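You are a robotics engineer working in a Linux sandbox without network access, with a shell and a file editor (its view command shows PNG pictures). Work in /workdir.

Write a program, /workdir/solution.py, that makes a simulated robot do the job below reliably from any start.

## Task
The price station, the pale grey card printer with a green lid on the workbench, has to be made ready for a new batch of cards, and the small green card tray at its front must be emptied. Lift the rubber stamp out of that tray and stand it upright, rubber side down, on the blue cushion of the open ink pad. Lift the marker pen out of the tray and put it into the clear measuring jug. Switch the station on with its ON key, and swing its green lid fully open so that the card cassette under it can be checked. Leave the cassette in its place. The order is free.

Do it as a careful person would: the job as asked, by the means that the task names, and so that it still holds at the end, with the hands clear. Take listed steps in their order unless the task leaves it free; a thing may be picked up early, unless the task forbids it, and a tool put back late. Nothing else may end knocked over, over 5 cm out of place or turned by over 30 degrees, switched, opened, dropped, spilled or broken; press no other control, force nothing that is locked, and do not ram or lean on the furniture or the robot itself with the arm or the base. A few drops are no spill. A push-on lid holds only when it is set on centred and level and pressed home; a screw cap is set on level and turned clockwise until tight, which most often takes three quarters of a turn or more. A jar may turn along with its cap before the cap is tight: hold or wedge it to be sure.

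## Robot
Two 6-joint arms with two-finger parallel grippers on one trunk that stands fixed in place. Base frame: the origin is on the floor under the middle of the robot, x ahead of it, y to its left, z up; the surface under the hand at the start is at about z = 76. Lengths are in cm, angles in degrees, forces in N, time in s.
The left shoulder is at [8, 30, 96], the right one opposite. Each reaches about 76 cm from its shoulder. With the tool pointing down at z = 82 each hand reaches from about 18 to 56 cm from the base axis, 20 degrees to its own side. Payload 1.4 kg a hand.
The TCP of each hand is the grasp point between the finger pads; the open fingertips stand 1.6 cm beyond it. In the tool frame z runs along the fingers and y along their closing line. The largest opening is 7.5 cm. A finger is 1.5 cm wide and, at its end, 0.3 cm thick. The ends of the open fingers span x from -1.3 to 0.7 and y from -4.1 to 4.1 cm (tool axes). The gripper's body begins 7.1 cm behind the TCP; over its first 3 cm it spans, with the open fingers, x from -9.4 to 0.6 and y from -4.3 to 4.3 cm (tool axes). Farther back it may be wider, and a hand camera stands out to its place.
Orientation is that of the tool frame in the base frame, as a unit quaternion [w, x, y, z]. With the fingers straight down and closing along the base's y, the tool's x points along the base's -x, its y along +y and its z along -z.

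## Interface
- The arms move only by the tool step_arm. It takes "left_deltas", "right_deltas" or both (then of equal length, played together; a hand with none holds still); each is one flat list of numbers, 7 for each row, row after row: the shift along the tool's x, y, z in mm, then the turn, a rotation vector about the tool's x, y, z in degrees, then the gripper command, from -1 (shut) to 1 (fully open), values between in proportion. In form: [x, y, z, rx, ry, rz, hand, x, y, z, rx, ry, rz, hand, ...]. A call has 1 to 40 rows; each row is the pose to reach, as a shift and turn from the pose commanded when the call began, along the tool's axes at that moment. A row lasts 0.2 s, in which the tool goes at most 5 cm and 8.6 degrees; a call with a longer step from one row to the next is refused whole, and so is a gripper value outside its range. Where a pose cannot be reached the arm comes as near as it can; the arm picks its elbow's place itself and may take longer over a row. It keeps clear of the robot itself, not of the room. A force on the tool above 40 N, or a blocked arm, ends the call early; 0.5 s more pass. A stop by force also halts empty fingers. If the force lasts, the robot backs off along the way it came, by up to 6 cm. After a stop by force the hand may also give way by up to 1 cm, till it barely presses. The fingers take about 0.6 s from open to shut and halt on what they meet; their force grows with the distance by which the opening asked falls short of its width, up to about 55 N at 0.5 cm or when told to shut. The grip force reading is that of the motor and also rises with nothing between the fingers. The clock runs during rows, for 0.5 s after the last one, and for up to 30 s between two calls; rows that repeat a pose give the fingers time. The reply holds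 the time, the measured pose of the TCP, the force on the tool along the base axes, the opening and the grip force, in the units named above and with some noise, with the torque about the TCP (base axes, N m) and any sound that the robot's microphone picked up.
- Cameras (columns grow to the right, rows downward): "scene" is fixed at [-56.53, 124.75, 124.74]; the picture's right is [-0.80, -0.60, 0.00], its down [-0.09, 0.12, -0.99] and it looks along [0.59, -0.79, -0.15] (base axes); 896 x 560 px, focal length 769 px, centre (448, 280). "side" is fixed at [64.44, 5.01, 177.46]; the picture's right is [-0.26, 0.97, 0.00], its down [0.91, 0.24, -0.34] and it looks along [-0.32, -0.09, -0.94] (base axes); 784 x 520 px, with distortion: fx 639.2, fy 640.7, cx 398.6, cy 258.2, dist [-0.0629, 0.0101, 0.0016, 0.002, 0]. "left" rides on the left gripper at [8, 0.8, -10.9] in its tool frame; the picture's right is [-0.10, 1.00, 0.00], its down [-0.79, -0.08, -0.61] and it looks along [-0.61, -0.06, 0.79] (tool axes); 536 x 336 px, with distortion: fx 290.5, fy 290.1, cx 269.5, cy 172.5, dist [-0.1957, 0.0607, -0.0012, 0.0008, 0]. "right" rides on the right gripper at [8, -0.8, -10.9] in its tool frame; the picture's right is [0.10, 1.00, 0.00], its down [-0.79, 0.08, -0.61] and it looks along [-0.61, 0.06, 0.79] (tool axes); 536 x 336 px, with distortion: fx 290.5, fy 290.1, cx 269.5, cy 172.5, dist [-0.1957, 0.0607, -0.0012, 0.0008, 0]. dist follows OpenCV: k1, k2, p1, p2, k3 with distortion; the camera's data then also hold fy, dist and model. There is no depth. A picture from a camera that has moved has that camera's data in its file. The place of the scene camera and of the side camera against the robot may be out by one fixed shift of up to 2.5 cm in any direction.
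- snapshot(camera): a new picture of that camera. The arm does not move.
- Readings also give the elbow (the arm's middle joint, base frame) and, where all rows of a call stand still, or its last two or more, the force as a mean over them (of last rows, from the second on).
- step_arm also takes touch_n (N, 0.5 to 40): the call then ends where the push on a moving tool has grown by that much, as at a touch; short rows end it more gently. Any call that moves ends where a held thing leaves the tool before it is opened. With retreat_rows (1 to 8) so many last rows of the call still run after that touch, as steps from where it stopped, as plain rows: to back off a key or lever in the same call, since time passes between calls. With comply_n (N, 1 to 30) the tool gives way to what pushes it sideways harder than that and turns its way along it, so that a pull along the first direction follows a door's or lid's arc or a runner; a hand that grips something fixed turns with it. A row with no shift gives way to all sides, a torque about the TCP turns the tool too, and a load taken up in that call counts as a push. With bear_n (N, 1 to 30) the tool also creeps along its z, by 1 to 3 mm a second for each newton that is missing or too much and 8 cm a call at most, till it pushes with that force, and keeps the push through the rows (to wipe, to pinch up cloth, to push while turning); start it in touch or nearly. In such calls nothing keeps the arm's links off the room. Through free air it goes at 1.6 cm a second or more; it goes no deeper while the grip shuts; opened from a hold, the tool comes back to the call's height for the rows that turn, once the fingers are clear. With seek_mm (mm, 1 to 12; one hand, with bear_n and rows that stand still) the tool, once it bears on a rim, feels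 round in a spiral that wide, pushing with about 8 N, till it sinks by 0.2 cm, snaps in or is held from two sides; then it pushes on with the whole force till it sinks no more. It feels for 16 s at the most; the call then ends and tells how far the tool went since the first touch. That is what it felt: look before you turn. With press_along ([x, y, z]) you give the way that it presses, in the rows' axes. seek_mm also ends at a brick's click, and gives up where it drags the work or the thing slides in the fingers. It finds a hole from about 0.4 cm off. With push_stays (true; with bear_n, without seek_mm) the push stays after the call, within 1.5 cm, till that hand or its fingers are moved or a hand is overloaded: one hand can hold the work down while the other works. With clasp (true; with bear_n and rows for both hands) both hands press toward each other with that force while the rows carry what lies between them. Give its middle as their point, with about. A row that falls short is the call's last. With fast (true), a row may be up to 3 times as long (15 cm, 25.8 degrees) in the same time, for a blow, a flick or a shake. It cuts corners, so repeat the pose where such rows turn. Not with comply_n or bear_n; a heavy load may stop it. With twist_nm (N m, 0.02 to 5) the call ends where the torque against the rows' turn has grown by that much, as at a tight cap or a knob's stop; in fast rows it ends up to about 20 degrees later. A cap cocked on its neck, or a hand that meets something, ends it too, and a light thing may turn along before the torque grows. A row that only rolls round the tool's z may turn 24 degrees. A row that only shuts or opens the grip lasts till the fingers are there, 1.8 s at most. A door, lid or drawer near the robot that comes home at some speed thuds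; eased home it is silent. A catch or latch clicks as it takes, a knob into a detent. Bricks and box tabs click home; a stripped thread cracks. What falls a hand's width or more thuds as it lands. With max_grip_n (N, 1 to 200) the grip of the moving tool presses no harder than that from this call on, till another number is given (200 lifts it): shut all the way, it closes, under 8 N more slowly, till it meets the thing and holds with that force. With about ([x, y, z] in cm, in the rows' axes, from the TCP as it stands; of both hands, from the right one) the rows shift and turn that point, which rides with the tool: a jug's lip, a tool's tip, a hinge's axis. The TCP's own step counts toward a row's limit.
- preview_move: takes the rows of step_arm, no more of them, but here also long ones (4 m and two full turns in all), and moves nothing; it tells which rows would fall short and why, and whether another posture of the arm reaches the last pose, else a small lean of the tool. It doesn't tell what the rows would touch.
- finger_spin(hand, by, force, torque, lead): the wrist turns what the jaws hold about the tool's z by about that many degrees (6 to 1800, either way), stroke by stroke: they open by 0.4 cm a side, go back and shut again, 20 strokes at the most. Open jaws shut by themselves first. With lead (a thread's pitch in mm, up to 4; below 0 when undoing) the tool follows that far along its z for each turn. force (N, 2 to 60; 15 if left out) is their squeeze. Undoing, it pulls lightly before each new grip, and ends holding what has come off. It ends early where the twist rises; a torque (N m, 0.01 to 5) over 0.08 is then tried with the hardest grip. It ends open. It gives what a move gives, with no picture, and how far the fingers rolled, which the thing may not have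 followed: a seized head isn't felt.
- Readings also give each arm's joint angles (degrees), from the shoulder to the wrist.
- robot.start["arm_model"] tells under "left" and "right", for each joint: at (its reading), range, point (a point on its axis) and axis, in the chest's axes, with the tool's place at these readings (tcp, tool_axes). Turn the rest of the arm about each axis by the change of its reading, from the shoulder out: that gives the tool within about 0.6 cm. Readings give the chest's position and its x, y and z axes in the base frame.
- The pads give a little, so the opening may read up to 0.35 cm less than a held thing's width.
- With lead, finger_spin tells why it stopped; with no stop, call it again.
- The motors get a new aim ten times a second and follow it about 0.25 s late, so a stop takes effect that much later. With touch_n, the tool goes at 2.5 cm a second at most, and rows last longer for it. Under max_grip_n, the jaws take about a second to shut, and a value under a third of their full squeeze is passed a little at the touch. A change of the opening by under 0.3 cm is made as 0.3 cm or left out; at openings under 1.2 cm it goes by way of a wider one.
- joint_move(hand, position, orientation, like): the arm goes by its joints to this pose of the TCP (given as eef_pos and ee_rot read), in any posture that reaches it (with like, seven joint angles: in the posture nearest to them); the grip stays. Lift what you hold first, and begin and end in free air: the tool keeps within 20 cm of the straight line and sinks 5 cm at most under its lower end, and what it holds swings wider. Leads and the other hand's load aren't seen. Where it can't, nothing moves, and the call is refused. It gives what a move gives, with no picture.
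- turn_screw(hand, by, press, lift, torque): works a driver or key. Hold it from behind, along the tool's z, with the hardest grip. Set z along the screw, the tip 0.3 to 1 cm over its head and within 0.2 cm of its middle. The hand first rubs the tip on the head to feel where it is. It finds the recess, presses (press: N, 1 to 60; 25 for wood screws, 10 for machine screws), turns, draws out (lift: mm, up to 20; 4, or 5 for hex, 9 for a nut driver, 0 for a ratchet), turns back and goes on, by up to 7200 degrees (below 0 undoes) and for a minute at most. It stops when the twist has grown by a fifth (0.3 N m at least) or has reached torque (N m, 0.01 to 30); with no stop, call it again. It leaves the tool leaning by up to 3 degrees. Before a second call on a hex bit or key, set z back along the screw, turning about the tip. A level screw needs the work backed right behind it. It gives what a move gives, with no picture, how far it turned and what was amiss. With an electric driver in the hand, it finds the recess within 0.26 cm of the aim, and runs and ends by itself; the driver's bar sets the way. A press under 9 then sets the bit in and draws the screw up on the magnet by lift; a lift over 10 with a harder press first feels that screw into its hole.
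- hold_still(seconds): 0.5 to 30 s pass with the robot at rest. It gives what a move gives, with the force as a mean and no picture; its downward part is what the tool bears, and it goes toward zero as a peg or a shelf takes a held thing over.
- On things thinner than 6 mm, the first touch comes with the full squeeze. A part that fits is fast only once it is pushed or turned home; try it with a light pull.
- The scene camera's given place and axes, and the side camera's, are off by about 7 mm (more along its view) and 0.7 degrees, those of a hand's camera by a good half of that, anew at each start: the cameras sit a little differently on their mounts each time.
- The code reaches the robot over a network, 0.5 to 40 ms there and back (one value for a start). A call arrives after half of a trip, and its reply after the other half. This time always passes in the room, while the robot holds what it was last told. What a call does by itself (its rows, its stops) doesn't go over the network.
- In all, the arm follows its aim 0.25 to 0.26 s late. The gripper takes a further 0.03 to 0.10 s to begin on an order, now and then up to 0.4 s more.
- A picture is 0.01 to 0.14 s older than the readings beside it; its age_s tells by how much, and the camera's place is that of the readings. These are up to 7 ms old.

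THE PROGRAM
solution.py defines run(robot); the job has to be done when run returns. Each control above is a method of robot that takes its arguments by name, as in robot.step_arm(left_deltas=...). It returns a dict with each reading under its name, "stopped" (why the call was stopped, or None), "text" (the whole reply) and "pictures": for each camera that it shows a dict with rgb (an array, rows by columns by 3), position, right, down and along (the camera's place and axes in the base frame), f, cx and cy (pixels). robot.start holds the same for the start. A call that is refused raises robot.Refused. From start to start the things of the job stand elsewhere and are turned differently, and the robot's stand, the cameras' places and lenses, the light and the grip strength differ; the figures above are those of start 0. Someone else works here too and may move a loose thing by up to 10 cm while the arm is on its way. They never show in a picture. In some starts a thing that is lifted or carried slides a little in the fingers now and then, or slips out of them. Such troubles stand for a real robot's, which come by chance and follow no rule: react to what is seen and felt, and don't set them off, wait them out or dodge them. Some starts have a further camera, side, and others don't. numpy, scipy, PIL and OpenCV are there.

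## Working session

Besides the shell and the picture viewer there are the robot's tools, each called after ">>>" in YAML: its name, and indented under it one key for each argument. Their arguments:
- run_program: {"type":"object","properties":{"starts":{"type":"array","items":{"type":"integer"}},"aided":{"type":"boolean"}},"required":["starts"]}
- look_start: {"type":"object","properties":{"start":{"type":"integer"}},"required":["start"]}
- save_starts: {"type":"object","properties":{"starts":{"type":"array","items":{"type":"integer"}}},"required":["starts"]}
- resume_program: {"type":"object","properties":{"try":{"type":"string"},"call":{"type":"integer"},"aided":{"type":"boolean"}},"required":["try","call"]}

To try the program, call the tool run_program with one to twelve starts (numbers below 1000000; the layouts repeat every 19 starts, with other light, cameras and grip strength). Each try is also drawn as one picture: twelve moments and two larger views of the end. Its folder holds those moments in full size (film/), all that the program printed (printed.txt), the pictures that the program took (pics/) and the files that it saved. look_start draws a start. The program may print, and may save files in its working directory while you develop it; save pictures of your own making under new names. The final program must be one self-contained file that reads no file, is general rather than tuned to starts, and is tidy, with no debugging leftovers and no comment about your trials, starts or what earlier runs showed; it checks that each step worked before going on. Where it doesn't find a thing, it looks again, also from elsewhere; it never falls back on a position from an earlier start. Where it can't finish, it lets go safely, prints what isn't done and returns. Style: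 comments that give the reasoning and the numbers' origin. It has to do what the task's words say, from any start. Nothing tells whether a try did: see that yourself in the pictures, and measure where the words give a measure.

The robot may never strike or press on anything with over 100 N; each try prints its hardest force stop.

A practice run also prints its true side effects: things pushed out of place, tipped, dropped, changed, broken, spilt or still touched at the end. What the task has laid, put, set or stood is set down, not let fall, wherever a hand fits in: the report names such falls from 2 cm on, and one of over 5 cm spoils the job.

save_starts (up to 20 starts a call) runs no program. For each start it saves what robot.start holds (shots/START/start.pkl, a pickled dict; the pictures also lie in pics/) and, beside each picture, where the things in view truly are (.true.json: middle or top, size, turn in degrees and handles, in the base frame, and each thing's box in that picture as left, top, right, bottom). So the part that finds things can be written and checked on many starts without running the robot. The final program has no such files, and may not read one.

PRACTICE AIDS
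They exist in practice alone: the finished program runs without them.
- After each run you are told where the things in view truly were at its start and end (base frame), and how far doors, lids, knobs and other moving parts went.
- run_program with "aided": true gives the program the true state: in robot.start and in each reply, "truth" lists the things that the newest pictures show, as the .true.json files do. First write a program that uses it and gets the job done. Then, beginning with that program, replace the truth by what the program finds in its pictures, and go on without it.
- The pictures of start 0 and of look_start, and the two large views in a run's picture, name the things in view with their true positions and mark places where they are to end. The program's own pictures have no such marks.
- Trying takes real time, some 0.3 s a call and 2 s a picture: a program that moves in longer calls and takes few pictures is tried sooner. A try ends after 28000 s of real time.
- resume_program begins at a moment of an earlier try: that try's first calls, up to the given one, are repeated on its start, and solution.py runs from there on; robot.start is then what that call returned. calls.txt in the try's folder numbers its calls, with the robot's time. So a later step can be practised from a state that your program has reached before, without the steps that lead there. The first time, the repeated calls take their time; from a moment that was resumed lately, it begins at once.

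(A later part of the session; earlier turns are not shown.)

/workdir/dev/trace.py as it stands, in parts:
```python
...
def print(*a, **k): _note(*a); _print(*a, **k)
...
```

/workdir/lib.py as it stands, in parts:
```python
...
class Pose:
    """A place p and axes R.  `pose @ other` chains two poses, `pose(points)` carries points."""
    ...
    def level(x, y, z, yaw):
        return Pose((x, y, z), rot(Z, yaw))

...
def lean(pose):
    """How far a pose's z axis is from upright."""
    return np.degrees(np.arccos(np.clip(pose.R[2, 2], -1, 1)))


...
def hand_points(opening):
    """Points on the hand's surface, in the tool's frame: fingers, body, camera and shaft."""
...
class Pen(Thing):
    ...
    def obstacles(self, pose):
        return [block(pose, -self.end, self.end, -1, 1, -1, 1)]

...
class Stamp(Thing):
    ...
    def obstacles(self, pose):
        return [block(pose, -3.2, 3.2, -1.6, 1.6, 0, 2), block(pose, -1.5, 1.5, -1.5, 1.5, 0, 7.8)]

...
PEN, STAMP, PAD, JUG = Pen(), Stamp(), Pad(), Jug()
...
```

```bash
cd /workdir; cat src/40_world.py
```

```text
# --------------------------------------------------------------------------------------------------
# The bench: what stands where, and how a hand gets about without touching it
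# --------------------------------------------------------------------------------------------------
STRAY = 1.5  # how far the soft arm may end from its aim after a long move


class Unfinished(Exception):
    """A step cannot be completed; the text says why."""


class Stuck(Mishap):
    """The robot would not take an arm as far as asked."""


def block(pose, x0, x1, y0, y1, z0, z1):
    """An obstacle, as the function that gives points' distances from it."""
    middle, half = np.array([x0 + x1, y0 + y1, z0 + z1]) / 2, np.array([x1 - x0, y1 - y0, z1 - z0]) / 2

    def distance(points):
        beyond = abs(pose.inverse(points) - middle) - half
        return norm(beyond.clip(0)) + beyond.max(-1).clip(max=0)
    return distance


def tube(centre, inner, outer, top):
    """An upright tube that ends at the height `top`."""
    def distance(points):
        beside = abs(norm(points[..., :2] - centre[:2]) - (inner + outer) / 2) - (outer - inner) / 2
        above = points[..., 2] - top
        return np.hypot(beside.clip(0), above.clip(0)) + np.maximum(beside, above).clip(max=0)
    return distance


def anywhere(height):
    """An obstacle for a thing of some height that may stand anywhere on the bench."""
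    return block(Pose(), 15, 100, -60, 60, 0, TABLE + height)


def clearance(clouds, obstacles, floor=0):
    """For each cloud of points, how near it comes to an obstacle or to the height `floor`."""
    return np.min([(clouds[..., 2] - floor).min(1), *(distance(clouds).min(1) for distance in obstacles)], 0)


class Bench:
    """The things' last seen poses, and the two arms that move among them."""

    def __init__(self, robot):
        self.left, self.right = self.arms = Arm(robot, "left"), Arm(robot, "right")
        self.station = None
        self.lid_angle = 0
        self.where = {}
        # The robot's own plate, post and shoulders, as obstacles.
        self.trunk = [block(Pose(), -12, 15, -47, 47, 80, 87.5), tube(np.zeros(3), -9, 9, 200),
                      *(tube(arm.chain.points[0], -5, 5, 100) for arm in self.arms)]

    def other(self, arm):
        return self.left if arm is self.right else self.right

    def ground(self, place):
        """The height above the bench of what a thing at this place rests on; None where nothing can be."""
        x, y, _ = self.station.inverse(place)
        reached = min(norm((place - arm.chain.points[0])[:2]) for arm in self.arms) < 76
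        if not reached or place[0] < 14 or (x > -2 and abs(y) < 9):
            return None
        if -9.6 < x < -2 and abs(y) < 6.2:
            return TRAY_FLOOR
        on_pad = PAD in self.where and (abs(self.where[PAD].inverse(place)[:2]) < (5.5, 3.6)).all()
        return PAD.top if on_pad else 0

    def obstacles(self, but=()):
        """Everything that stands still, `but` for the things that the hand is to touch."""
        found = list(self.trunk)
        if self.station is None:
            return found + [anywhere(19)]  # as tall as the station
        # The tray counts as lower than it is, since fingertips have to go into it.
        found += [block(self.station, -9.6, 0, -6.2, 6.2, 0, 1.9), block(self.station, -2.4, 18, -9.2, 9.2, 0, 12.8),
                  block(self.station, 1.2, 18, -9.2, 9.2, 0, 14.7), block(self.station, 12, 18, -9.2, 9.2, 0, 18.6),
                  block(self.station @ lid(self.lid_angle), 1.2, 11.6, -7, 7, 13.4, 14.7)]
        for thing, pose in self.where.items():
            if thing not in but:
                found += thing.obstacles(pose)
        return found

    def maybe_jug(self):
        """An obstacle for where the jug's handle may be, or the whole jug as long as it has not been seen."""
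        return JUG.handle(self.where[JUG]) if JUG in self.where else anywhere(JUG.height)

    def free_room(self, arm, tools):
        """For each tool pose, how far an arm's hand and load keep from anything that may be there."""
        return clearance(arm.chain.cloud(tools, arm.points), [*self.obstacles(), self.maybe_jug()], TABLE + 0.5)

    def elbow_room(self, arm, postures):
        """For each posture, the distance to the other arm beyond the 12 cm at which the robot halts both."""
        other = self.other(arm)
        return norm(arm.chain.skeletons(postures)[:, :, None] - other.chain.skeletons(other.angles)).min((1, 2)) - 12

    def way(self, arm, goal):
        """The lowest of a few ways to a pose that keeps 3 cm from everything, as postures."""
        here = arm.pose
        start, end = arm.angles, arm.chain.solve([goal])[0][0]
        ways = [[end]]
        for lift in (5 * Z, 3 * Z - 5 * X, 10 * Z, 10 * Z - 5 * X, 16 * Z):  # up, or also back from the station
            over_start, over_end = arm.chain.solve([here.moved(lift), goal.moved(lift)])[0]
            ways += [[over_start, end], [over_end, end], [over_start, over_end, end]]
        # Leaning back from the shoulder lifts the hand and draws it in; turning there alone gets it past the other arm.
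        ways += [[start - back, end - back, end] for back in np.outer((15, 30), (0, 1, 0, 0, 0, 0))]
        ways += [[np.append(end[0], start[1:]), end], [np.append(start[0], end[1:]), end]]

        def shortfall(way):
            postures = arm.sweep(way, 1.5)
            room = self.free_room(arm, arm.chain.poses(postures))
            ramp = 0.3 * np.arange(len(room))  # the ends may lie nearer than that, so the need grows from them
            return sum(max(0, (np.minimum(np.minimum(gap[0] + ramp, gap[-1] + ramp[::-1]) - 0.3, 3) - gap).max())
                       for gap in (room, self.elbow_room(arm, postures)))

        return min(ways, key=shortfall)

    def travel(self, arm, goal):
        """Take the hand to a pose.  A joint's limit may cut a move short, so it is taken up again."""
        for _ in range(3):
            way = self.way(arm, goal)
            arm.follow(way, pace=2.0 if arm.load else 3.0)
            if norm(arm.pose.p - arm.chain.poses(way[-1])[0].p) < 3.5:
                return
        raise Stuck(f"the {arm.hand} arm does not get where it should")

    def view(self, arm):
        """A view from an arm's camera, less what the other hand and the hands' loads hide."""
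        view = arm.view()
        view.hide(self.other(arm).pose(hand_points(self.other(arm).opening)))
        for holder in self.arms:
            for part in holder.load.thing.parts if holder.load else ():
                view.hide((holder.pose @ holder.load.grip.inverse)(part.points), margin=8)
        return view

    def look(self, arm, target, distance=30, tilt=15, swing=0):
        """Point an arm's camera at a place, as near to the wished stance as it can, and take a view.

        `swing` turns the line of sight about the place, from the one that starts at the arm's base.
        The place is put 24 degrees off the fingers' direction, in the picture's unhidden upper half,
        and 10 cm to one side if there is a load in the middle.
        """
        heading, sight = bearing(target - arm.chain.points[0]) + swing, rot(Y, -24) @ Z
        changes = np.array(list(itertools.product((0, 5, 10, 16, 24), range(-20, 31, 10), range(-45, 46, 15),
                                                  (-10, 10) if arm.load else (0,))))
        tools = [Pose.pinned(CAMERA + (distance + farther) * sight + aside * Y, target,
                             pointing(tilt + up, heading + round_))
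                 for farther, up, round_, aside in changes]
        postures, joint_room = arm.chain.solve(tools)
        room = np.minimum(self.free_room(arm, tools), self.elbow_room(arm, postures))
        ease = np.minimum(np.minimum(joint_room / 8, room / 3), 1)
        sights = np.array([np.linspace(tool(CAMERA), target, 12) for tool in tools])
        ease -= 0.5 * (1 - clearance(sights, self.trunk) / 5).clip(0, 1)  # the trunk would hide some of the place
        choice = np.argmax(ease - norm(changes[:, :3] / (100, 200, 300)))
        if room[choice] > STRAY:  # or else the view is taken from where the hand is
            with contextlib.suppress(Stuck):  # and one from nearly there may do as well
                self.travel(arm, tools[choice])
        return self.view(arm)

    # ---------------------------------------------------------------------------------- calibration
    def sight_station(self, arm, view):
        """The station's pose in a view, allowing for an arm that still points some degrees wrong."""
        guesses, tool = [] if self.station is None else [self.station], arm.pose.p
        for pixel in view.blobs(lambda red, green, blue: (green - red > 0.4) & (green > blue)):
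            label = view.onto(pixel, TABLE + ON_LABEL[2])
            if label is None:
                continue
            for error in itertools.product((-4, 0, 4), (-4, 0, 4), (0,)):
                place = view.onto(pixel, (tool + turn(error) @ (label - tool))[2])
                guesses += [Pose.pinned(ON_LABEL, place, turn(error) @ rot(Z, yaw)) for yaw in range(-45, 46, 5)]
        parts, length = (FRONT, 40) if self.lid_angle else (STATION, 70)  # half of the whole outline
        fits = search(view, parts, guesses, slack=(2, 2, 2, 5, 5, 8))
        fits = [seen for seen in fits if seen.share > 0.7 and seen.length > length]
        return max(fits, key=lambda seen: seen.share).pose if fits else None

    def adjust(self, sightings):
        """Find the joint errors under which all sightings show one level station in one place."""
        def misses(unknown):
            station = Pose.level(*unknown[12:])
            terms = [unknown[:12] / np.tile((1, 3, 3, 3, 1, 3), 2), [(unknown[14] - TABLE) / 0.3]]
            for arm, readings, seen in sightings:
                read, true = arm.chain.poses([readings, readings + unknown[:12].reshape(2, 6)[self.arms.index(arm)]])
                shift, rotation = (true @ seen @ DECK).gap_to(station @ DECK)  # the fits are surest about the deck
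                miss = np.append(shift / 0.15, rotation / 0.4)
                size = miss @ miss / 6 + 1e-9
                terms.append(miss * np.sqrt(np.log1p(size) / size))  # Cauchy's loss, so that one bad fit cannot rule
                terms.append((true.p - read.p) / 1.2)  # the fingertips are off by mm only
            return np.concatenate(terms)

        arm, readings, seen = sightings[0]
        first = arm.chain.poses(readings)[0] @ seen
        solution = least_squares(misses, [*np.zeros(12), *first.p, first.yaw]).x
        for arm, errors in zip(self.arms, solution[:12].reshape(2, 6)):
            arm.errors = errors
            arm.chain.allow_for(errors)
        self.station = Pose.level(*solution[12:])

    def calibrate(self):
        """Calibrate both cameras and both arms, and find the station on the way."""
        pictures = {arm: [arm.reply["pictures"][arm.hand]] for arm in self.arms}
        for arm in self.arms:
            # Straight up first: the fingers begin low, perhaps even within the jug.
            arm.slide(Pose((*arm.pose.p[:2], TABLE + 24), arm.pose.R), pace=2)
            pictures[arm].append(arm.picture())
        sightings = []
        for arm in (self.right, self.left):
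            inward = -np.sign(arm.chain.points[0][1])
            self.travel(arm, Pose((32, -14 * inward, TABLE + 25), pointing(3, 55 * inward)))  # over the bench
            arm.calibrate_camera([*pictures[arm], arm.picture()])
            # Until the station is found, the views go along the bench half a picture apart, from the middle outward.
            count, places = 0, itertools.cycle([(55, y) for y in (-12, 12, -36, 36)])
            for stance in [(36, 20, 0), (32, 20, -30 * inward), (26, 35, -15 * inward), (38, 10, 15 * inward),
                           (30, 25, 0), (34, 30, -20 * inward), (32, 15, -10 * inward)]:
                target = np.array([*next(places), TABLE + 8]) if self.station is None else self.station((-3, 0, 8))
                seen = self.sight_station(arm, self.look(arm, target, *stance))
                if seen is not None:
                    sightings.append((arm, arm.readings, arm.pose.inverse @ seen))
                    self.adjust(sightings)
                    count += 1
                if count == 3:
                    break
            if not count:
                raise Unfinished(f"the {arm.hand} hand's camera did not find the price station")
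            self.park(arm)

    def park(self, arm):
        """Swing an arm out to its own side, high over the bench and out of the other's way."""
        shoulder = arm.chain.points[0]
        outward = 55 * np.sign(shoulder[1])
        parked = Pose((*(shoulder + 30 * rot(Z, outward) @ X)[:2], TABLE + 27), pointing(25, outward))
        if norm(arm.pose.p - parked.p) > 5:
            self.travel(arm, parked)
```

```bash
cd /workdir; cat src/50_job.py
```

```text
# --------------------------------------------------------------------------------------------------
# Finding and moving the loose things
# --------------------------------------------------------------------------------------------------
Goal = namedtuple("Goal", "over final cost")  # a thing's pose before it is lowered, and after
Plan = namedtuple("Plan", "worth arm grip stop")  # grip: the tool's pose in the thing's frame; stop: a Goal on the way
HOVER = 4.5  # a hand pauses this far over its work to look: the open fingertips then clear the knob
LOOSE = (1.5, 1.5, 1.5, 12, 12, 12)  # the slack for fitting a thing that need not lie flat
# Views as (x, y, distance, tilt).  Together they overlap over all of the bench that a hand reaches, middle first.
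FOREGROUND = [(38, -4, 38, 5), (30, 18, 36, -5)]
SURVEY = [(46, 18, 42, 10), *FOREGROUND, (46, 38, 40, 10), (23, 30, 26, -25), (52, -1, 36, 15), (42, 2, 34, 10),
          (36, -20, 30, 0), (60, 22, 34, 20), (30, 42, 32, -5), (50, -28, 32, 10), (24, -28, 26, -25)]


def resting(pose):
    return Goal(pose.moved(HOVER * Z), pose, 0)


class Mover(Bench):

    def __init__(self, robot):
        super().__init__(robot)
        self.hints = {}  # where to look first for a thing whose pose is not known
        self.fallen = set()  # things that a hand has disturbed without setting them down: they may lie at any slant
        self.failed = []  # tool poses at which a grip did not come about

    def spot(self, thing, view):
        """Whether a view shows a thing; if so, its pose is noted."""
        view, fallen = thing.telling(view), thing in self.fallen
        guesses = thing.guesses(view, self.ground, fallen)
        fits = search(view, thing.parts, guesses, LOOSE if fallen else thing.slack, thing.spread)
        if thing is PEN and JUG in self.where and view.shows(self.where[JUG](JUG.spot)):
            fits += search(view, PEN.veiled, JUG.pens(self.where[JUG]), (1, 1, 0.5, 8, 8, 8))
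        if thing in self.where:
            again = fit(view, thing.parts, self.where[thing], thing.slack)
            fits.append(again._replace(share=again.share + 0.07))  # what was there before needs less proof
        fits = [seen for seen in fits if thing.believes(seen, view)]
        if fits:
            pose = thing.plain(best(fits).pose)
            self.where[thing] = self.grounded(thing, pose, view) if fallen else pose
        return bool(fits)

    def grounded(self, thing, pose, view):
        """A view tells a slanted thing's distance to 1 cm only, so slide it along the line of sight till it rests."""
        points = pose(thing.points)
        heights = points[:, 2] - TABLE
        gaps = heights - [self.ground(point) or 0 for point in points]
        gap = np.where(gaps > -1.5, gaps, heights).min()  # a point far under the tray's floor is beside the tray
        sight = pose.p - view.camera.p
        return pose.moved(-gap * sight / sight[2]) if abs(gap) < 1.5 else pose

    def nearer_arm(self, place):
        return min(self.arms, key=lambda arm: norm(place - arm.chain.points[0]))

    def make_way(self, arm):
        """Park the other arm, unless that would carry a load beyond the bench's edge."""
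        if not self.other(arm).load:
            self.park(self.other(arm))

    def views_of(self, place, stances, arm=None):
        """Views of a place from a given hand, or else from the nearer one that is free."""
        arm = arm or min(self.arms, key=lambda arm: (bool(arm.load), arm is not self.nearer_arm(place)))
        self.make_way(arm)
        for stance in stances:
            yield self.look(arm, place, *stance)

    def survey(self, spots=SURVEY):
        """Views of the bench from one place after another."""
        for x, y, distance, tilt in spots:
            yield from self.views_of(np.array([x, y, TABLE + 2]), [(distance, tilt)])

    def find(self, thing, arm=None):
        """Look for a thing where it should be, and then all over the bench.  Gives the view that shows it.

        If an arm is given, it looks first with its hand turned as it is now: its errors then stay the same.
        But with more than 40 degrees of tilt, the line of sight, and the hand with it, would graze the bench.
        """
        place = self.where[thing](thing.spot) if thing in self.where else self.hints.get(thing)
        stances = [(thing.distance, 15, 0), (thing.distance + 8, 5, 25)]
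        if arm:
            swing = bearing(-arm.pose.R[:, 0]) - bearing(place - arm.chain.points[0])
            stances.insert(0, (thing.distance, min(180 - lean(arm.pose), 40), swing))
        close = [] if place is None else self.views_of(place, stances, arm)
        for view in itertools.chain(close, self.survey()):
            if self.spot(thing, view):
                return view
        raise Unfinished(f"the {thing.name} is nowhere to be seen")

    def clutter(self):
        """An obstacle that stands for all of the front of the bench that is not seen to be bare wood."""
        corner = np.array([10, -40])
        cells = np.dstack([*(np.indices((60, 90)) + corner[:, None, None]), np.full((60, 90), TABLE)])
        bare = np.zeros(cells.shape[:2], bool)
        for view in self.survey(FOREGROUND):
            red, green, blue = np.moveaxis(np.log(cv2.blur(view.colours(view.project(cells)), (2, 2))), -1, 0)
            wood = view.shows(cells) & (abs(red - blue) < 0.15) & (abs(red - green) < 0.1)
            if wood.any():
                bare |= wood & (abs(green - np.median(green[wood])) < 0.6)
        # Closing the small gaps overlooks the stains and knots in the wood.
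        bare = cv2.morphologyEx(bare.astype(np.uint8), cv2.MORPH_CLOSE, np.ones((3, 3)))
        room = cv2.distanceTransform(np.pad(bare[1:-1, 1:-1], 1), cv2.DIST_L2, 5)

        def distance(points):
            i, j = np.moveaxis((points[..., :2] - corner).round().astype(int).clip(0, (59, 89)), -1, 0)
            return np.hypot(room[i, j], (points[..., 2] - TABLE - 3).clip(0))  # flat things, up to a sponge's height
        return distance

    def near_handle(self, clouds):
        """From 0 for a hand 1.5 cm clear of where the jug's handle may be, to 1 for one in its ring."""
        return (1 - clearance(clouds, [self.maybe_jug()]) / 1.5).clip(0, 1)

    def ease(self, arm, thing, over, final, extra=()):
        """How comfortable it is to lower the hand from each tool pose to its partner.

        1 means 12 degrees to the joints' limits and 1.5 cm to everything else; below 0 it is impossible.
        """
        points, obstacles = hand_points(thing.opening), self.obstacles(but=[thing]) + list(extra)
        high, low = arm.chain.cloud(over, points), arm.chain.cloud(final, points)
        ease = np.minimum(clearance(high, obstacles), clearance(low, obstacles)) / 1.5
        body = np.delete(low, np.flatnonzero(points[:, 2] > -3), 1)  # the fingertips are meant to come near the bench
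        ease = np.minimum(ease, clearance(body, [], TABLE) / 1.2).clip(max=1)
        for tools in (final, over):
            hopeful = np.flatnonzero(ease > 0)
            if len(hopeful):
                ease[hopeful] = np.minimum(ease[hopeful], arm.chain.solve([tools[i] for i in hopeful])[1] / 12)
        return ease - 0.5 * self.near_handle(low)

    def worths(self, arm, thing, grips, goals, extra=()):
        """A table of how well an arm serves each goal (columns) with each grip (rows)."""
        pairs = list(itertools.product(grips, goals))
        ease = self.ease(arm, thing, [goal.over @ grip for grip, goal in pairs],
                         [goal.final @ grip for grip, goal in pairs], extra)
        return ease.reshape(len(grips), len(goals)) - [goal.cost for goal in goals]

    def merits(self, thing, pose, goals):
        """For each arm and each grip on a thing that rests like this: a plan worth its best goal."""
        grips, costs = zip(*thing.grips(pose))
        return [Plan(worth, arm, grip, None) for arm in self.arms
                for worth, grip in zip(self.worths(arm, thing, grips, goals).max(1) - costs, grips)]

    def doubted(self, plan, pose):
        """A plan loses worth for each grip like its own that has failed, so that others get their turn."""
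        gaps = [(pose @ plan.grip).gap_to(tool) for tool in self.failed]
        failures = sum(norm(shift) < 3 and norm(rotation) < 20 for shift, rotation in gaps)
        return plan._replace(worth=plan.worth - 0.3 * failures)

    def stops(self, thing, rest, clutter):
        """Bare places where a thing can rest on its way; those with under 4 cm of room round them cost more."""
        places = [Pose.level(x, y, TABLE, yaw) @ rest
                  for x in range(22, 50, 3) for y in range(-24, 40, 3) for yaw in thing.turns[::3]]
        corners = thing.corners
        room = clearance(np.array([place(corners) for place in places]), self.obstacles(but=[thing]) + [clutter]) / 4
        roomiest = np.argsort(-room, kind="stable")[:max(50, (room > 0.6).sum())]
        return [resting(places[i])._replace(cost=max(0, 1 - room[i])) for i in roomiest]

    def via(self, thing, takes, gives, stops, clutter):
        """The best plan to leave a thing at a stop from which a second lift can take it on."""
        def leg(plans):
            """For each stop, the best of the twelve best plans, worth no more than it is at that stop."""
            top = sorted(plans, key=lambda plan: -plan.worth)[:12]
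            top = [plan for plan in top if plan.worth > min(0, top[0].worth - 0.01)]
            table = [self.worths(plan.arm, thing, [plan.grip], stops, [clutter])[0].clip(max=plan.worth)
                     for plan in top]
            return np.max(table, 0), [top[row] for row in np.argmax(table, 0)]

        (first, plans), (second, _) = leg(takes), leg(gives)
        detour = np.array([norm(stop.final.p - self.where[thing].p) for stop in stops])
        worth = np.minimum(first, second) + (first + second) / 20 - detour / 500 - 0.1
        return plans[worth.argmax()]._replace(worth=worth.max(), stop=stops[worth.argmax()])

    def plan(self, thing, goals):
        """Choose arm and grip to take a thing to a goal, or else to a bare place from which that is easier."""
        def whole(gives):
            return [take._replace(worth=min(take.worth, give.worth)) for take, give in zip(takes, gives)]

        def better(*plans):
            """The first plan that is good enough, and failing that the best."""
            return max(plans, key=lambda plan: min(plan.worth, 0.3))

        pose = self.where[thing]
        takes = [self.doubted(plan, pose) for plan in self.merits(thing, pose, [resting(pose)])]
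        gives = self.merits(thing, pose, goals)
        choice = max(whole(gives), key=lambda plan: plan.worth)
        if choice.worth < 0.4:
            clutter = self.clutter()
            rest = min(thing.rests, key=lambda rest: abs(lean(rest) - lean(pose)))
            if rest is not thing.rests[0]:  # it has toppled: stand it up anywhere, after turning it round if need be
                stands = self.stops(thing, thing.rests[0], clutter)
                gives = self.merits(thing, pose, stands[::len(stands) // 50])
                onward = self.merits(thing, thing.rests[0], goals)
                choice = better(choice, self.via(thing, whole(gives), onward, stands, clutter))
            choice = better(choice, self.via(thing, takes, gives, self.stops(thing, rest, clutter), clutter))
        if choice.worth < -0.3:
            raise Unfinished(f"no hand can get at the {thing.name} and take it where it belongs")
        return choice

    def take(self, thing, arm, grip):
        """Look at a thing from just above its grip, close the fingers on it and lift it."""
        self.make_way(arm)
        arm.set_opening(thing.opening)
        planned = self.where[thing] @ grip
        self.travel(arm, planned.moved(HOVER * Z))
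        spotted = self.spot(thing, self.view(arm))
        self.fallen.add(thing)
        if not spotted:
            raise Mishap(f"the {thing.name} is not under the hand")
        grip = min((twin @ grip for twin in thing.twins),
                   key=lambda grip: norm((self.where[thing] @ grip).gap_to(planned)[1]))
        tool = self.where[thing] @ grip
        shift, rotation = planned.gap_to(tool)
        if norm(shift) > 2 or norm(rotation) > 12:
            raise Mishap(f"the {thing.name} has moved")
        self.failed.append(tool)  # until the grip is known to hold
        try:
            arm.settle(tool.moved(2 * Z), within=0.4)
            arm.settle(tool)
            arm.set_opening(0)
            if not arm.holds(thing.width):
                arm.set_opening(thing.opening)
                raise Mishap(f"the fingers missed the {thing.name}")
            self.failed.pop()
            arm.load = Load(thing, grip, self.where.pop(thing))
        finally:
            arm.slide(tool.moved(HOVER * Z))

    def check_load(self, arm):
        """See how the load sits in the fingers now: it may have slid, or turned about their closing line."""
        thing, grip, home = arm.load
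        view, tool = arm.view(), arm.pose
        if arm.emptied:
            raise Mishap(f"the {thing.name} has left the fingers")
        for turned in (0, -15, 15, -30, 30):  # the camera tells this turn poorly, so the least one that fits is taken
            guess = tool @ Pose(R=rot(Y, turned)) @ grip.inverse
            seen = fit(view, thing.parts, guess, slack=(0.7, 0.15, 0.5, 2, 4, 2), reach=16, pivot=tool)
            if seen.share > 0.6:
                arm.load = Load(thing, seen.pose.inverse @ tool, home)
                break

    def put(self, arm, goals, target=None):
        """Carry the load over the best of goals(), see that all is still as thought, and set it down."""
        def best_goal(keeping=None):
            """Among good goals, each degree of turn away from the tool pose `keeping` costs 0.01."""
            options, (thing, grip, _) = goals(), arm.load
            worths = self.worths(arm, thing, [grip], options)[0]
            if target and worths.max() < -0.5:
                raise Mishap(f"the {target.name} is out of reach with the {thing.name} held like this")
            if keeping:
                turns = np.array([norm(keeping.gap_to(option.over @ grip)[1]) for option in options])
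                worths += (worths > 0.2) * (180 - turns) / 100
            return options[worths.argmax()]

        goal = best_goal()
        for _ in range(5):
            over = goal.over @ arm.load.grip
            self.travel(arm, over)
            if target and not self.spot(target, self.view(arm)):
                # The two arms may disagree by 1.5 cm.  The jug's mouth forgives that, but the cushion does not.
                self.find(target, arm if target is PAD else None)
                self.make_way(arm)
                self.travel(arm, over)
            self.check_load(arm)
            goal = best_goal(over)
            shift, rotation = over.gap_to(goal.over @ arm.load.grip)
            if norm(shift) < 4 and norm(rotation) < 35:
                return self.lower(arm, goal)
        raise Mishap(f"the {arm.load.thing.name} cannot be brought over its place")

    def lower(self, arm, goal):
        """The arm gives 2 N per cm, so going 0.7 cm too deep sets a thing down for sure and does no harm."""
        thing, grip, _ = arm.load
        over, final = goal.over @ grip, goal.final @ grip
        arm.settle(over, within=0.4)
        arm.settle(final.moved(Z), within=0.2, at_worst=3)  # if it has slid in the fingers, it is down already
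        arm.slide(final.moved(-0.7 * Z), pace=0.5)
        arm.set_opening(thing.opening)
        arm.load, self.where[thing] = None, goal.final
        self.fallen.discard(thing)
        arm.slide(final.moved(2 * Z))
        arm.slide(over.moved(2 * Z))

    def carry(self, thing, target, goals):
        """One lift of a thing: to its target, or to a place from which the next lift gets it there."""
        plan = self.plan(thing, goals())
        self.take(thing, plan.arm, plan.grip)
        if plan.stop:
            self.put(plan.arm, lambda: [plan.stop])
        else:
            self.put(plan.arm, goals, target)

    def arrived(self, thing, target):
        """Find a thing and its target anew, in one view if it shows both, and tell whether it is in place."""
        if not self.spot(target, self.find(thing)):
            self.find(target)
        self.fallen.discard(thing)
        return target.has(self.where[target].inverse @ self.where[thing])

    def free_hands(self):
        """After a mishap, a load goes back to where it lay; one that is gone is sought under the hand."""
        for arm in self.arms:
            if arm.load:
                arm.wait()
                thing, grip, home = arm.load
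                if arm.emptied:
                    arm.load, self.hints[thing] = None, np.array([*(arm.pose @ grip.inverse).p[:2], TABLE + 2])
                else:
                    self.put(arm, lambda: [resting(home)])
```

```bash
cd /workdir; cat src/60_steps.py
```

```text
# --------------------------------------------------------------------------------------------------
# The job
# --------------------------------------------------------------------------------------------------
class Job(Mover):

    def __init__(self, robot):
        super().__init__(robot)
        self.presses = 0

    def stamp_goals(self):
        """On the cushion's middle and along it; a turn of 10 degrees still leaves 1 cm on either side."""
        finals = [(self.where[PAD] @ Pose(R=rot(Z, flip + yaw)), abs(yaw) / 100)
                  for flip in (0, 180) for yaw in (-10, 0, 10)]
        return [Goal(final.moved(3 * Z), final, cost) for final, cost in finals]

    def pen_goals(self):
        """Either end on the jug's floor, leaning away from the hand so that it sinks against the far wall."""
        # A pen that leans toward the hand has to be let go from a gap over the floor, which costs more.
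        leanings = [(20, 0, 0), (12, 0, 0.05), (4, 0, 0.1), (-5, 1, 0.4), (-12, 2, 0.55)]  # slant, gap, cost
        goals = []
        for heading, upper, (slant, gap, cost) in itertools.product(range(-75, 91, 15), (1, -1), leanings):
            jug, sine = Pose.level(*self.where[JUG].p, heading), np.sin(np.radians(slant))
            # The foot is set back so that the hand, 11.5 cm up the pen, is 1.5 cm past the jug's axis.
            foot = (np.clip(1.5 - 11.5 * sine, -2.4, 2.4), 0, JUG.floor + PEN.radius * abs(sine) + gap)
            over = PEN.standing((0, 0, JUG.height + 2.5), slant - 15, upper)
            goals.append(Goal(jug @ over, jug @ PEN.standing(foot, slant, upper), cost))
        return goals

    # ---------------------------------------------------------------------------------- the station
    @property
    def operator(self):
        """The arm that works the station."""
        return self.nearer_arm(self.station.p)

    def note_station(self, view):
        """Take the station's pose from a close view, which cancels what is left of the arm's errors."""
        parts = FRONT if self.lid_angle else STATION
        seen = fit(view, parts, self.station, (0.7, 0.7, 0.7, 1, 1, 1.5), pivot=self.station @ DECK)
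        pose = seen.pose if seen.share > 0.7 else self.sight_station(self.operator, view)
        if pose is None:
            raise Mishap("the price station does not look as it did")
        self.station = Pose(pose(DECK.p) - DECK.p, rot(Z, pose.yaw))

    def easiest(self, ways):
        """The first of some ways (tool poses in the station's frame) with room in the joints and round the hand."""
        things = [obstacle for thing, pose in self.where.items() for obstacle in thing.obstacles(pose)]

        def ease(way):
            chain, tools = self.operator.chain, [self.station @ tool for tool in way]
            clouds = chain.cloud(tools, hand_points(4.5))
            joints, room = chain.solve(tools)[1].min(), clearance(clouds, things, TABLE).min()
            return min(joints / 30, room / 2, 1) - 0.5 * self.near_handle(clouds).max()
        return max(ways, key=ease)

    def over_key(self):
        """Bring the shut fingers over the ON key; gives their pose on it, in the station's frame."""
        keys = [Pose.pinned(fingertip(tilt), ON_KEY, pointing(tilt, yaw))
                for tilt in (25, 35, 45) for yaw in (10, 25, -10)]
        key, over = self.easiest([(key, key.moved(3 * Z)) for key in keys])
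        self.make_way(self.operator)
        self.travel(self.operator, self.station @ over)
        if not self.operator.emptied:
            self.operator.set_opening(0)
        return key

    def switched_on(self):
        """The dark display shows bright cyan letters when the station is on; they cover a quarter of it."""
        self.over_key()
        view = self.view(self.operator)
        self.note_station(view)
        screen = self.station(SCREEN)
        red, _, blue = view.colours(view.project(screen))[view.shows(screen)].T
        return ((blue > 4 * np.median(blue)) & (blue > 1.5 * red)).mean() > 0.1

    def press_key(self):
        """The key toggles, and a bounce counts twice.  So touch it gently, then press and let go briskly."""
        arm, key = self.operator, self.station @ self.over_key()
        force = min(9 + 3 * (self.presses // 2), 18)  # the arm counts as blocked from about 20 N on
        self.presses += 1
        arm.settle(key.moved(2.5 * Z), within=0.3)
        touching, clear = arm.chain.solve([key, key.moved(3 * Z)])[0]
        pressing = touching + arm.strained(-force * Z) - arm.angles
        arm.follow(arm.sweep([touching], 0.3)[1:] + [pressing, pressing, touching, clear], pace=3)

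    def lid_is_open(self):
        """Fit the lid's outline about its hinge; that is good to about 3 degrees."""
        for view in self.views_of(self.station((5, 0, 15)), [(30, 25, 0), (28, 20, -45)]):
            self.note_station(view)
            hinge = self.station @ Pose(HINGE)
            seen = best(fit(view, LID, self.station @ lid(angle), (0.2, 0.2, 0.2, 0.3, 6, 0.3), pivot=hinge)
                        for angle in range(0, 97, 8))
            if seen.share > 0.55:
                return turn_of(self.station.R.T @ seen.pose.R)[1] > LID_STOP - 5
        return False

    def raise_lid(self):
        """Prise the lid off its catch by opening the fingers under its tab, then push it round to its stop.

        A pull that frees the catch would drag the station along; the fingers' force stays within it.
        """
        def way(R):
            """The shut fingertips before the labels, just over them, and then under the lid as it swings."""
            places = [(-1.5, 0, 15), (0, 0, 13.6), *(lid(angle)(LID_INSIDE) for angle in np.linspace(17, LID_STOP, 10))]
            return [Pose.pinned(TIPS, np.array(place), R) for place in places]

        def advance(x, most):
            """A step toward where the fingertips are so far along the station; gives how far they went."""
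            start = station.inverse(arm.pose(TIPS))[0]
            arm.slide(arm.pose.moved(min(x - start, most) * station.R @ X), pace=0.5)
            return station.inverse(arm.pose(TIPS))[0] - start

        arm = self.operator
        before, over_deck, *swing = self.easiest([way(pointing(tilt, yaw, roll))
                                                  for tilt in (70, 62) for yaw in (0, 10, -10) for roll in (90, -90)])
        self.make_way(arm)
        arm.set_opening(0)
        self.travel(arm, self.station @ before)
        self.note_station(self.view(arm))
        station, self.lid_angle = self.station, LID_STOP
        try:
            arm.settle(station @ over_deck, within=0.25)
            arm.slide(station @ over_deck.moved(-1.8 * Z), pace=0.5)  # aiming under the deck keeps them down on it
            advance(2.4, 3)  # under the tab, and short of the lid's rim
            upward = arm.pose.R[:, 1] * np.sign(arm.pose.R[2, 1])
            for opening in (1.5, 3, 4.5):  # the hand rises by half of that, so the lower finger stays on the deck
                arm.grip = 2 * opening / FULL_OPENING - 1
                arm.follow(arm.chain.solve([arm.pose.moved(0.75 * upward)])[0], max_grip_n=200)
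            if arm.opening < 3:
                raise Mishap("the lid's catch did not give")
            arm.slide(arm.pose.moved(0.8 * Z))  # stop bearing down, or the shut fingers would sink behind the rim
            arm.set_opening(0)  # the lid stays at about 28 degrees, held by its hinge's friction
            arm.settle(station @ swing[0], within=0.3)
            arm.follow(arm.chain.solve([station @ tool for tool in swing[1:]])[0])
            # The soft arm trails by the hinge's drag, so step on until the lid gives no more.
            # A step against the stop adds 1 N, and it takes about 10 N to slide the station.
            for _ in range(8):
                if advance(lid(LID_STOP + 8)(LID_INSIDE)[0], 0.5) < 0.15:
                    break
        finally:
            arm.slide(arm.pose.moved(-9 * station.R @ X))

    # ---------------------------------------------------------------------------------- the whole
    def achieve(self, done, act, tries):
        """Act until a look shows that a step is done."""
        for left in range(tries, -1, -1):
            try:
                self.free_hands()
                if done():
                    return
                if left:
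                    act()
            except Mishap as trouble:
                print(f"Looking again: {trouble}.")
        raise Unfinished(f"{tries} tries did not bring it about")

    def work(self):
        """Do the steps, and give those that are not done, each with its reason."""
        def moving(thing, target, goals):
            """A thing may need two lifts, and each slip costs one or two more."""
            return lambda: self.arrived(thing, target), lambda: self.carry(thing, target, goals), 12

        pen = ("put the pen into the jug", *moving(PEN, JUG, self.pen_goals))
        stamp = ("stand the stamp on the ink pad", *moving(STAMP, PAD, self.stamp_goals))
        key = ("switch the station on", self.switched_on, self.press_key, 10)
        cover = ("open the lid", self.lid_is_open, self.raise_lid, 4)
        self.calibrate()
        self.hints = {PEN: self.station(TRAY), STAMP: self.station(TRAY)}
        for thing in (STAMP, PAD):  # they are in the way of the pen
            with contextlib.suppress(Unfinished):
                self.find(thing)
        undone = {}
        # The key comes before the lid, which hides the display.  The loose things get a second look at the end.
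        for name, *step in (pen, stamp, key, cover, pen, stamp):
            try:
                self.achieve(*step)
                undone.pop(name, None)
            except Unfinished as reason:
                undone[name] = reason
        return undone

    def leave(self):
        """Set down what is still held, and draw both hands back."""
        with contextlib.suppress(Unfinished):
            self.achieve(lambda: True, None, 2)
        for arm in self.arms:
            with contextlib.suppress(Mishap):
                self.park(arm)


def run(robot):
    job = Job(robot)
    try:
        undone = job.work()
    except Exception as reason:  # whatever it is, the hands still have to let go and draw back
        undone = {"do the job": reason}
    job.leave()
    for name, reason in undone.items():
        print(f"Not done: could not {name}, because {reason}.")
    if not undone:
        print("Done: the pen is in the jug, the stamp is on the ink pad, the station is on and its lid is open.")
```

```bash
cd /workdir; cat src/25_shapes.py
```

```text
# --------------------------------------------------------------------------------------------------
# Shapes, as measured on the things themselves
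# --------------------------------------------------------------------------------------------------
TIPS = (0.07, 0, 1.6)  # the middle of the shut fingers' end, in the tool's frame
CAMERA = np.array([8, 0, -10.9])  # the hand's camera, likewise
WRIST = np.array([-4.4, 0, -16.63])  # where the last two joints' axes meet, likewise
# The wrist's two motors, from that point: x out along the last axis but one, z toward the forearm.
MOTORS = np.vstack([lathe((5, 3.3), (9.3, 3.3), along=X, sides=6), box(5, 9.3, -2, 2, 4, 4),
                    box(-3.5, 3.5, -4.5, 4.5, 5, 10.5)])


def finger(side, opening):
    """A finger's corners in the tool's frame, as four cross-sections from tip to root; side is +1 or -1."""
    sections = [(1.6, -0.5, 0.28), (-1.09, -2.54, 0.76), (-3.5, -4.37, 1.76), (-5.5, -5.9, 2.6)]  # z, back, thickness
    corners = np.array([[(back, 0, z), (0.65, 0, z), (0.65, thickness, z)] for z, back, thickness in sections])
    return (corners + Y * opening / 2) * (1, side, 1)


def fingertip(tilt):
    """The lowest corner of the fingertips of a hand tilted by so much."""
    return np.array([0.65 if tilt >= 0 else -0.5, 0, 1.6])


def hand_points(opening):
    """Points on the hand's surface, in the tool's frame: fingers, body, camera and shaft."""
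    fingers = [np.linspace(near, far, 3, endpoint=False).reshape(-1, 3)
               for side in (1, -1) for near, far in itertools.pairwise(finger(side, opening)[:, ::2])]
    body = list(itertools.product((-9.4, -4.4, 0.6), (-5.5, -2, 2, 5.5), (-7.1,)))
    camera = box(6.6, 10.4, -2.3, 2.3, -13.3, -9.7)
    shaft = lathe((-12, 3.5), (-18, 3.5), at=(-4.4, 0, 0), sides=6)
    return np.vstack([*fingers, body, camera, [(3.5, 0, -12)], shaft])


# The station's origin is on the bench under the middle between its keys; x runs to its back.
STATION = [
    Part(box(-1.75, 1.2, 0.15, 4.27, 12.68, 12.68), DARK, 0.1),  # green ON label
    Part(box(-1.75, 1.2, -4.27, -0.15, 12.68, 12.68), DARK, 0.1),  # red PRINT label
    Part(lathe((12.65, 1.3), at=(0, 6, 0)), DARK, 0.1),  # ON key
    Part(lathe((12.65, 1.3), at=(0, -6, 0)), DARK, 0.1),  # PRINT key
    Part(box(-9.54, -2.2, -6.13, 6.13, 2.08, 3.07), DARK, 0.1),  # tray
    Part(box(2.88, 11.5, -6.9, 6.9, 13.45, 13.85), DARK, 0.1),  # lid
    Part(box(12.53, 12.53, -7.12, 7.12, 14.27, 17.96), DARK, 0.1),  # display
]
FRONT = STATION[:5]  # what looks the same when the lid is up
DECK = Pose(12.6 * Z)
ON_LABEL, ON_KEY = (-0.3, 2.2, 12.68), np.array([0, 6, 12.65])
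TRAY, TRAY_FLOOR = (-7, 0, 4), 2.4
SCREEN = np.stack(np.meshgrid(12.53, np.linspace(-6, 6, 80), np.linspace(14.7, 17.5, 20)), -1)[:, 0]
LID = [Part(box(2.76, 11.85, -7, 7, 13.6, 13.62), GREEN, 0.1)]  # its inside, which shows when it is up
HINGE, LID_STOP = np.array([11.6, 0, 13.7]), 92
LID_INSIDE = (4.7, 0, 13.35)  # where the lid is pushed: 1.8 cm behind its edge, so that the fingers cannot slip over it


def lid(angle):
    """The pose of the lid in the station's frame."""
    return Pose.pinned(HINGE, HINGE, rot(Y, angle))


class Thing:
    """A loose thing: how it looks, how it may rest, and how much room it takes."""
    name = ""
    parts = []
    rests = []  # poses in which it can lie on a plane at height 0
    spot = (0, 0, 0)  # the point behind the middle of its coloured patch
    turns = ()  # the turns about the vertical that are worth trying
    twins = [Pose()]  # the turns after which it looks the same
    slack = (1, 1, 0.5, 1, 1, 8)  # as for fit(): what is left of an arm's errors, and the steps between guesses
    spread = 0.7  # how far a guess may be from the thing
    share, length = 0.65, 14  # a sighting needs this share of the visible outline, and so many cm of it
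    distance = 26  # from which a camera sees it well

    @property
    def points(self):
        return np.vstack([part.points for part in self.parts])

    @property
    def corners(self):
        """A few points that span it, for the question of where it has room."""
        low, high = self.points.min(0), self.points.max(0)
        return np.array(list(itertools.product(*np.linspace(low, high, 3).T)))

    def guesses(self, view, ground, fallen):
        """Poses at the view's patches of the thing's colour; ground(place) is the height that bears it there."""
        for pixel, rest, height in itertools.product(view.blobs(self.colour), self.rests, (0, Pad.top, TRAY_FLOOR)):
            place = view.onto(pixel, TABLE + height + rest(self.spot)[2])
            if place is not None and (ground(place) == height or fallen and ground(place) is not None):
                yield from (Pose.pinned(self.spot, place, rot(Z, yaw) @ rest.R) for yaw in self.turns)

    def plain(self, pose):
        """The usual one among the poses that look alike."""
        return pose

    def telling(self, view):
        """The part of a view in which the thing's outline can be told."""
        return view

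    def believes(self, seen, view):
        """Far off, an outline is so few pixels that other things fit it too."""
        near = norm(seen.pose.p - view.camera.p) < 2 * self.distance
        return near and seen.share >= self.share and seen.length >= self.length


class Pen(Thing):
    """Its origin is its middle; x runs to its cap."""
    name = "marker pen"
    radius, end = 0.85, 6.75
    width, opening = 2 * radius, 4.5
    parts = [Part(lathe((2.0, 0.92), (end, 0.75), along=X), RED, 0.25),  # cap
             Part(lathe((-6.0, 0.84), (1.85, 0.84), along=X), WHITE, 0.1),  # barrel
             Part(lathe((-end, 0.81), (-6.0, 0.81), along=X), RED, 0.25)]  # end plug
    veiled = [part._replace(step=0.05) for part in parts]  # as it looks through the jug's milky wall
    rests, spot, turns = [Pose(radius * Z)], (4.3, 0, 0), range(0, 360, 6)

    @staticmethod
    def colour(red, green, blue):
        return (red - green > 0.55) & (blue - green > -0.1)

    def plain(self, pose):
        """Rolled so that its y is level."""
        return Pose(pose.p, rot(Z, pose.yaw) @ rot(Y, -np.degrees(np.arcsin(pose.R[2, 0]))))

    def standing(self, foot, slant, upper):
        """On one end, leaning toward x; the cap is on top if `upper` is 1, and below if it is -1."""
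        return Pose.pinned(-upper * self.end * X, np.array(foot), rot(Y, slant - 90) @ rot(Z, 90 - 90 * upper))

    def obstacles(self, pose):
        return [block(pose, -self.end, self.end, -1, 1, -1, 1)]

    def grips(self, pose):
        """Across the barrel, with the lower corner of the fingertips 0.7 cm under its axis.

        Only a hand that holds one end, and leans toward the other, can stand it on the jug's floor.
        """
        stances = [(5, -33, 0), (5, -26, 0.1), (-3, 20, 0.05), (-3, 35, 0.1), (0, 15, 0), (0, 0, 0), (3, 10, 0.1)]
        return [(Pose.pinned(fingertip(tilt), (facing * along, 0, -0.7), pointing(tilt, 90 - 90 * facing)), cost)
                for facing in (1, -1) for along, tilt, cost in stances]


class Stamp(Thing):
    """Its origin is the middle of its rubber; x runs along its block and z up its handle."""
    name = "rubber stamp"
    knob = 6.22  # the height of its middle
    width, opening = 3.1, 6.5
    latitudes = np.linspace(-1.5, 1.5, 13)
    parts = [Part(points, WARM, 0.08) for points in (
        np.vstack([box(-3.15, 3.15, -1.15, 1.15, 0.45, 1.65), box(-2.85, 2.85, -1.45, 1.45, 0.45, 1.65)]),  # block
        lathe((1.65, 1.1), (3.5, 0.62)),  # the neck, which narrows
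        lathe((3.5, 0.62), (5.6, 1.38)),  # and widens again
        lathe(*zip(knob + 1.53 * np.sin(latitudes), 1.55 * np.cos(latitudes))))]
    rests = [Pose(), Pose(1.5 * Z, rot(X, 90)), Pose(3.4 * Z, rot(Y, 108))]  # upright, on a side, on an end
    spot, turns, spread = (0, 0, 3.3), range(0, 360, 15), 2.1  # its patch may be the knob or the block alone
    twins = [Pose(), Pose(R=rot(Z, 180))]

    @staticmethod
    def colour(red, green, blue):
        return (red - blue > 0.2) & (red - green < 0.45) & (red - green > 0.06) & (red - blue < 0.9)

    def obstacles(self, pose):
        return [block(pose, -3.2, 3.2, -1.6, 1.6, 0, 2), block(pose, -1.5, 1.5, -1.5, 1.5, 0, 7.8)]

    def grips(self, pose):
        """By the knob: from any side if it stands, and across the handle, clear of the bench, if it lies."""
        if lean(pose) < 45:
            return [(Pose.pinned((-0.5, 0, 0.1), self.knob * Z, pointing(tilt, yaw)), abs(tilt - 22) / 200)
                    for tilt in (8, 20, 32, 44) for yaw in range(0, 360, 12)]
        under_knob, handle = pose(self.knob * Z) - 1.2 * Z, bearing(pose.R[:, 2])
        return [(pose.inverse @ Pose.pinned(fingertip(tilt), under_knob, pointing(tilt, handle + way + askew)),
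                 abs(askew) / 200)
                for tilt in (-32, -20, 0, 20, 35, 44) for way in (0, 180) for askew in (-30, -15, 0, 15, 30)
                if tilt >= 0 or way == 0]  # or else the fingers' broad backs would close on the block


class Pad(Thing):
    """Its origin is the middle of its cushion's top; x runs along the cushion."""
    name = "ink pad"
    top = 1.4
    parts = [Part(box(-4.95, 4.95, -3.08, 3.08, 0, 0), BLUE, 0.3)]
    rests, turns = [Pose(top * Z)], range(0, 180, 10)

    @staticmethod
    def colour(red, green, blue):
        return (blue - red > 0.7) & (blue - green > 0.4)

    def guesses(self, view, ground, fallen):
        return super().guesses(view, lambda place: None if ground(place) is None else 0, fallen)

    def obstacles(self, pose):
        return [block(pose, -5.6, 5.6, -3.7, 3.7, -self.top, 0.2)]

    @staticmethod
    def has(stamp):
        """Whether a stamp, posed in the pad's frame, stands with all its rubber on the cushion."""
        return lean(stamp) < 10 and (abs(stamp(box(-2.9, 2.9, -1.3, 1.3, 0, 0))[:, :2]) < (4.95, 3.08)).all()


class Jug(Thing):
    """Its origin is on the bench under its axis.  Its wall is milky, so paler than the wood behind."""
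    name = "measuring jug"
    height, floor = 14.5, 0.7
    parts = [Part(lathe((0, 5.0), (height, 6.0), sides=36), COOL, 0.04)]
    slack = (1.5, 1.5, 0.1, 0.3, 0.3, 0.1)
    share, length, spread = 0.55, 20, 3.5
    spot, distance = (0, 0, 5), 34

    def telling(self, view):
        """Only wood shows it: leave out what is far from the wood's colour or brightness."""
        red, green, blue = cv2.split(cv2.blur(np.log(view.rgb), (3, 3)))
        plain = (blue - red > -0.2) & (blue - red < 0.45) & (abs(red + blue - 2 * green) < 0.2)
        light = green - np.median(green[(abs(blue - red) < 0.1) & (view.clear > 0)])
        return view.only(plain & (abs(light) < 0.5))

    def guesses(self, view, ground, fallen):
        """It has no colour of its own, so every place within reach is tried."""
        places = [np.array([x, y, TABLE]) for x in range(24, 81, 7) for y in range(-25, 60, 7)]
        return [Pose(place) for place in places if view.shows(place + Z) and ground(place) is not None]

    def obstacles(self, pose):
        return [tube(pose.p, 5.2, 6.3, TABLE + self.height)]

    def handle(self, pose):
        """The clear handle cannot be seen well, so this is the whole ring that it may be in."""
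        return tube(pose.p, 6, 10.2, TABLE + self.height - 1)

    def pens(self, pose):
        """Poses in which a pen leans on the wall, whose inside is 4.8 cm from the axis there, less its radius."""
        slants = {back: np.degrees(np.arcsin((back + 4.8) / (2 * Pen.end))) for back in (0, 2, 4)}
        return [pose @ Pose(R=rot(Z, heading)) @ PEN.standing((-back, 0, self.floor + 0.4), slant, upper)
                for heading in range(0, 360, 15) for back, slant in slants.items() for upper in (1, -1)]

    def has(self, pen):
        """Whether a pen, posed in the jug's frame, is inside; one lying on the bench is less steep."""
        return norm(pen.p[:2]) < 4.5 and pen.p[2] < 9 and abs(pen.R[2, 0]) > 0.5


PEN, STAMP, PAD, JUG = Pen(), Stamp(), Pad(), Jug()
```

View /workdir/runs/041_start2012/pics/136_side.png

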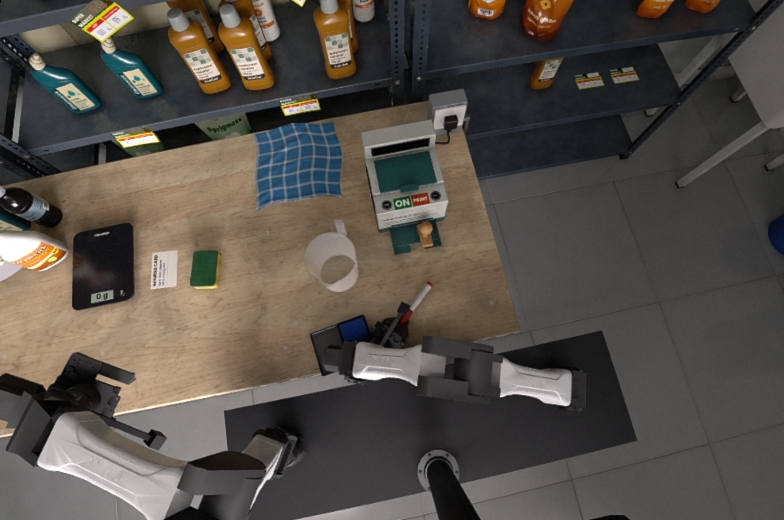

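View /workdir/runs/041_start2012/film/11_201s.png

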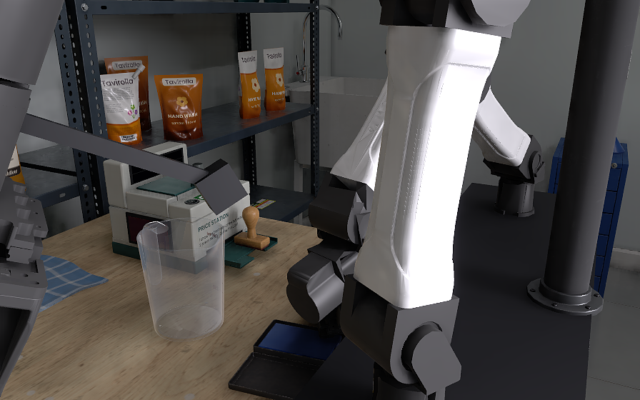

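```bash
cd /workdir/dev; cat > t_body.py <<'E'
import sys; sys.path.insert(0,'/workdir')
from lib import *
np.set_printoptions(precision=2,suppress=True)
for p,q in (([28.11,0.48,83.01],[0.114,0.87,-0.405,0.256]),([28.78,0.31,78.31],[0.105,0.867,-0.408,0.265])):
    T=Pose(p,Rotation.from_quat(np.roll(q,-1)).as_matrix())
    print('axes z comps',T.R[2], 'lean',180-lean(T))
    pad=Pose.level(27.1,12.9,77.4,8)
    pts=hand_points(1.96); W=T(pts); d=PAD.obstacles(pad)[0](W)
    for i in np.argsort(d)[:6]: print(pts[i],W[i],round(d[i],2))
    print('tip',T((-0.5,0,1.6)))
E
python3 t_body.py; cd ..; python3 - <<'E'
import cv2
a=cv2.imread('runs/041_start2012/pics/135_scene.png'); print(a.shape)
b=cv2.imread('runs/041_start2012/pics/136_side.png')
b=cv2.resize(b[270:400,290:460],None,fx=5,fy=5,interpolation=cv2.INTER_CUBIC)
cv2.imwrite('v/a.png',(b.astype('f4')*1.5).clip(0,255))
E
```

```text
axes z comps [ 0.54 -0.01 -0.84] lean 32.55762122182085
[-9.4 -2.  -7.1] [22.05 10.73 83.95] 6.35
[-9.4 -5.5 -7.1] [24.72 12.99 83.99] 6.39
[-4.88 -0.98 -4.17] [24.75  5.96 83.9 ] 6.92
[-5.39 -0.98 -4.83] [24.24  6.56 84.19] 6.94
[-4.37 -0.98 -3.5 ] [25.26  5.36 83.62] 6.97
[-9.4  2.  -7.1] [18.99  8.15 83.92] 7.03
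tip [28.4   0.15 81.39]
axes z comps [ 0.55 -0.03 -0.84] lean 33.133116983766854
[-9.4 -2.  -7.1] [22.7  10.56 79.2 ] 1.6
[-9.4 -5.5 -7.1] [25.38 12.82 79.32] 1.72
[-9.4  2.  -7.1] [19.65  7.98 79.06] 2.87
[-5.39 -0.98 -4.83] [24.88  6.38 79.45] 3.07
[-4.88 -0.98 -4.17] [25.4   5.79 79.17] 3.48
[-5.39  0.98 -4.83] [23.39  5.12 79.38] 3.92
tip [29.12 -0.   76.7 ]
(560, 896, 3)[ WARN:0@0.054] global loadsave.cpp:1063 imwrite_ Unsupported depth image for selected encoder is fallbacked to CV_8U.
```

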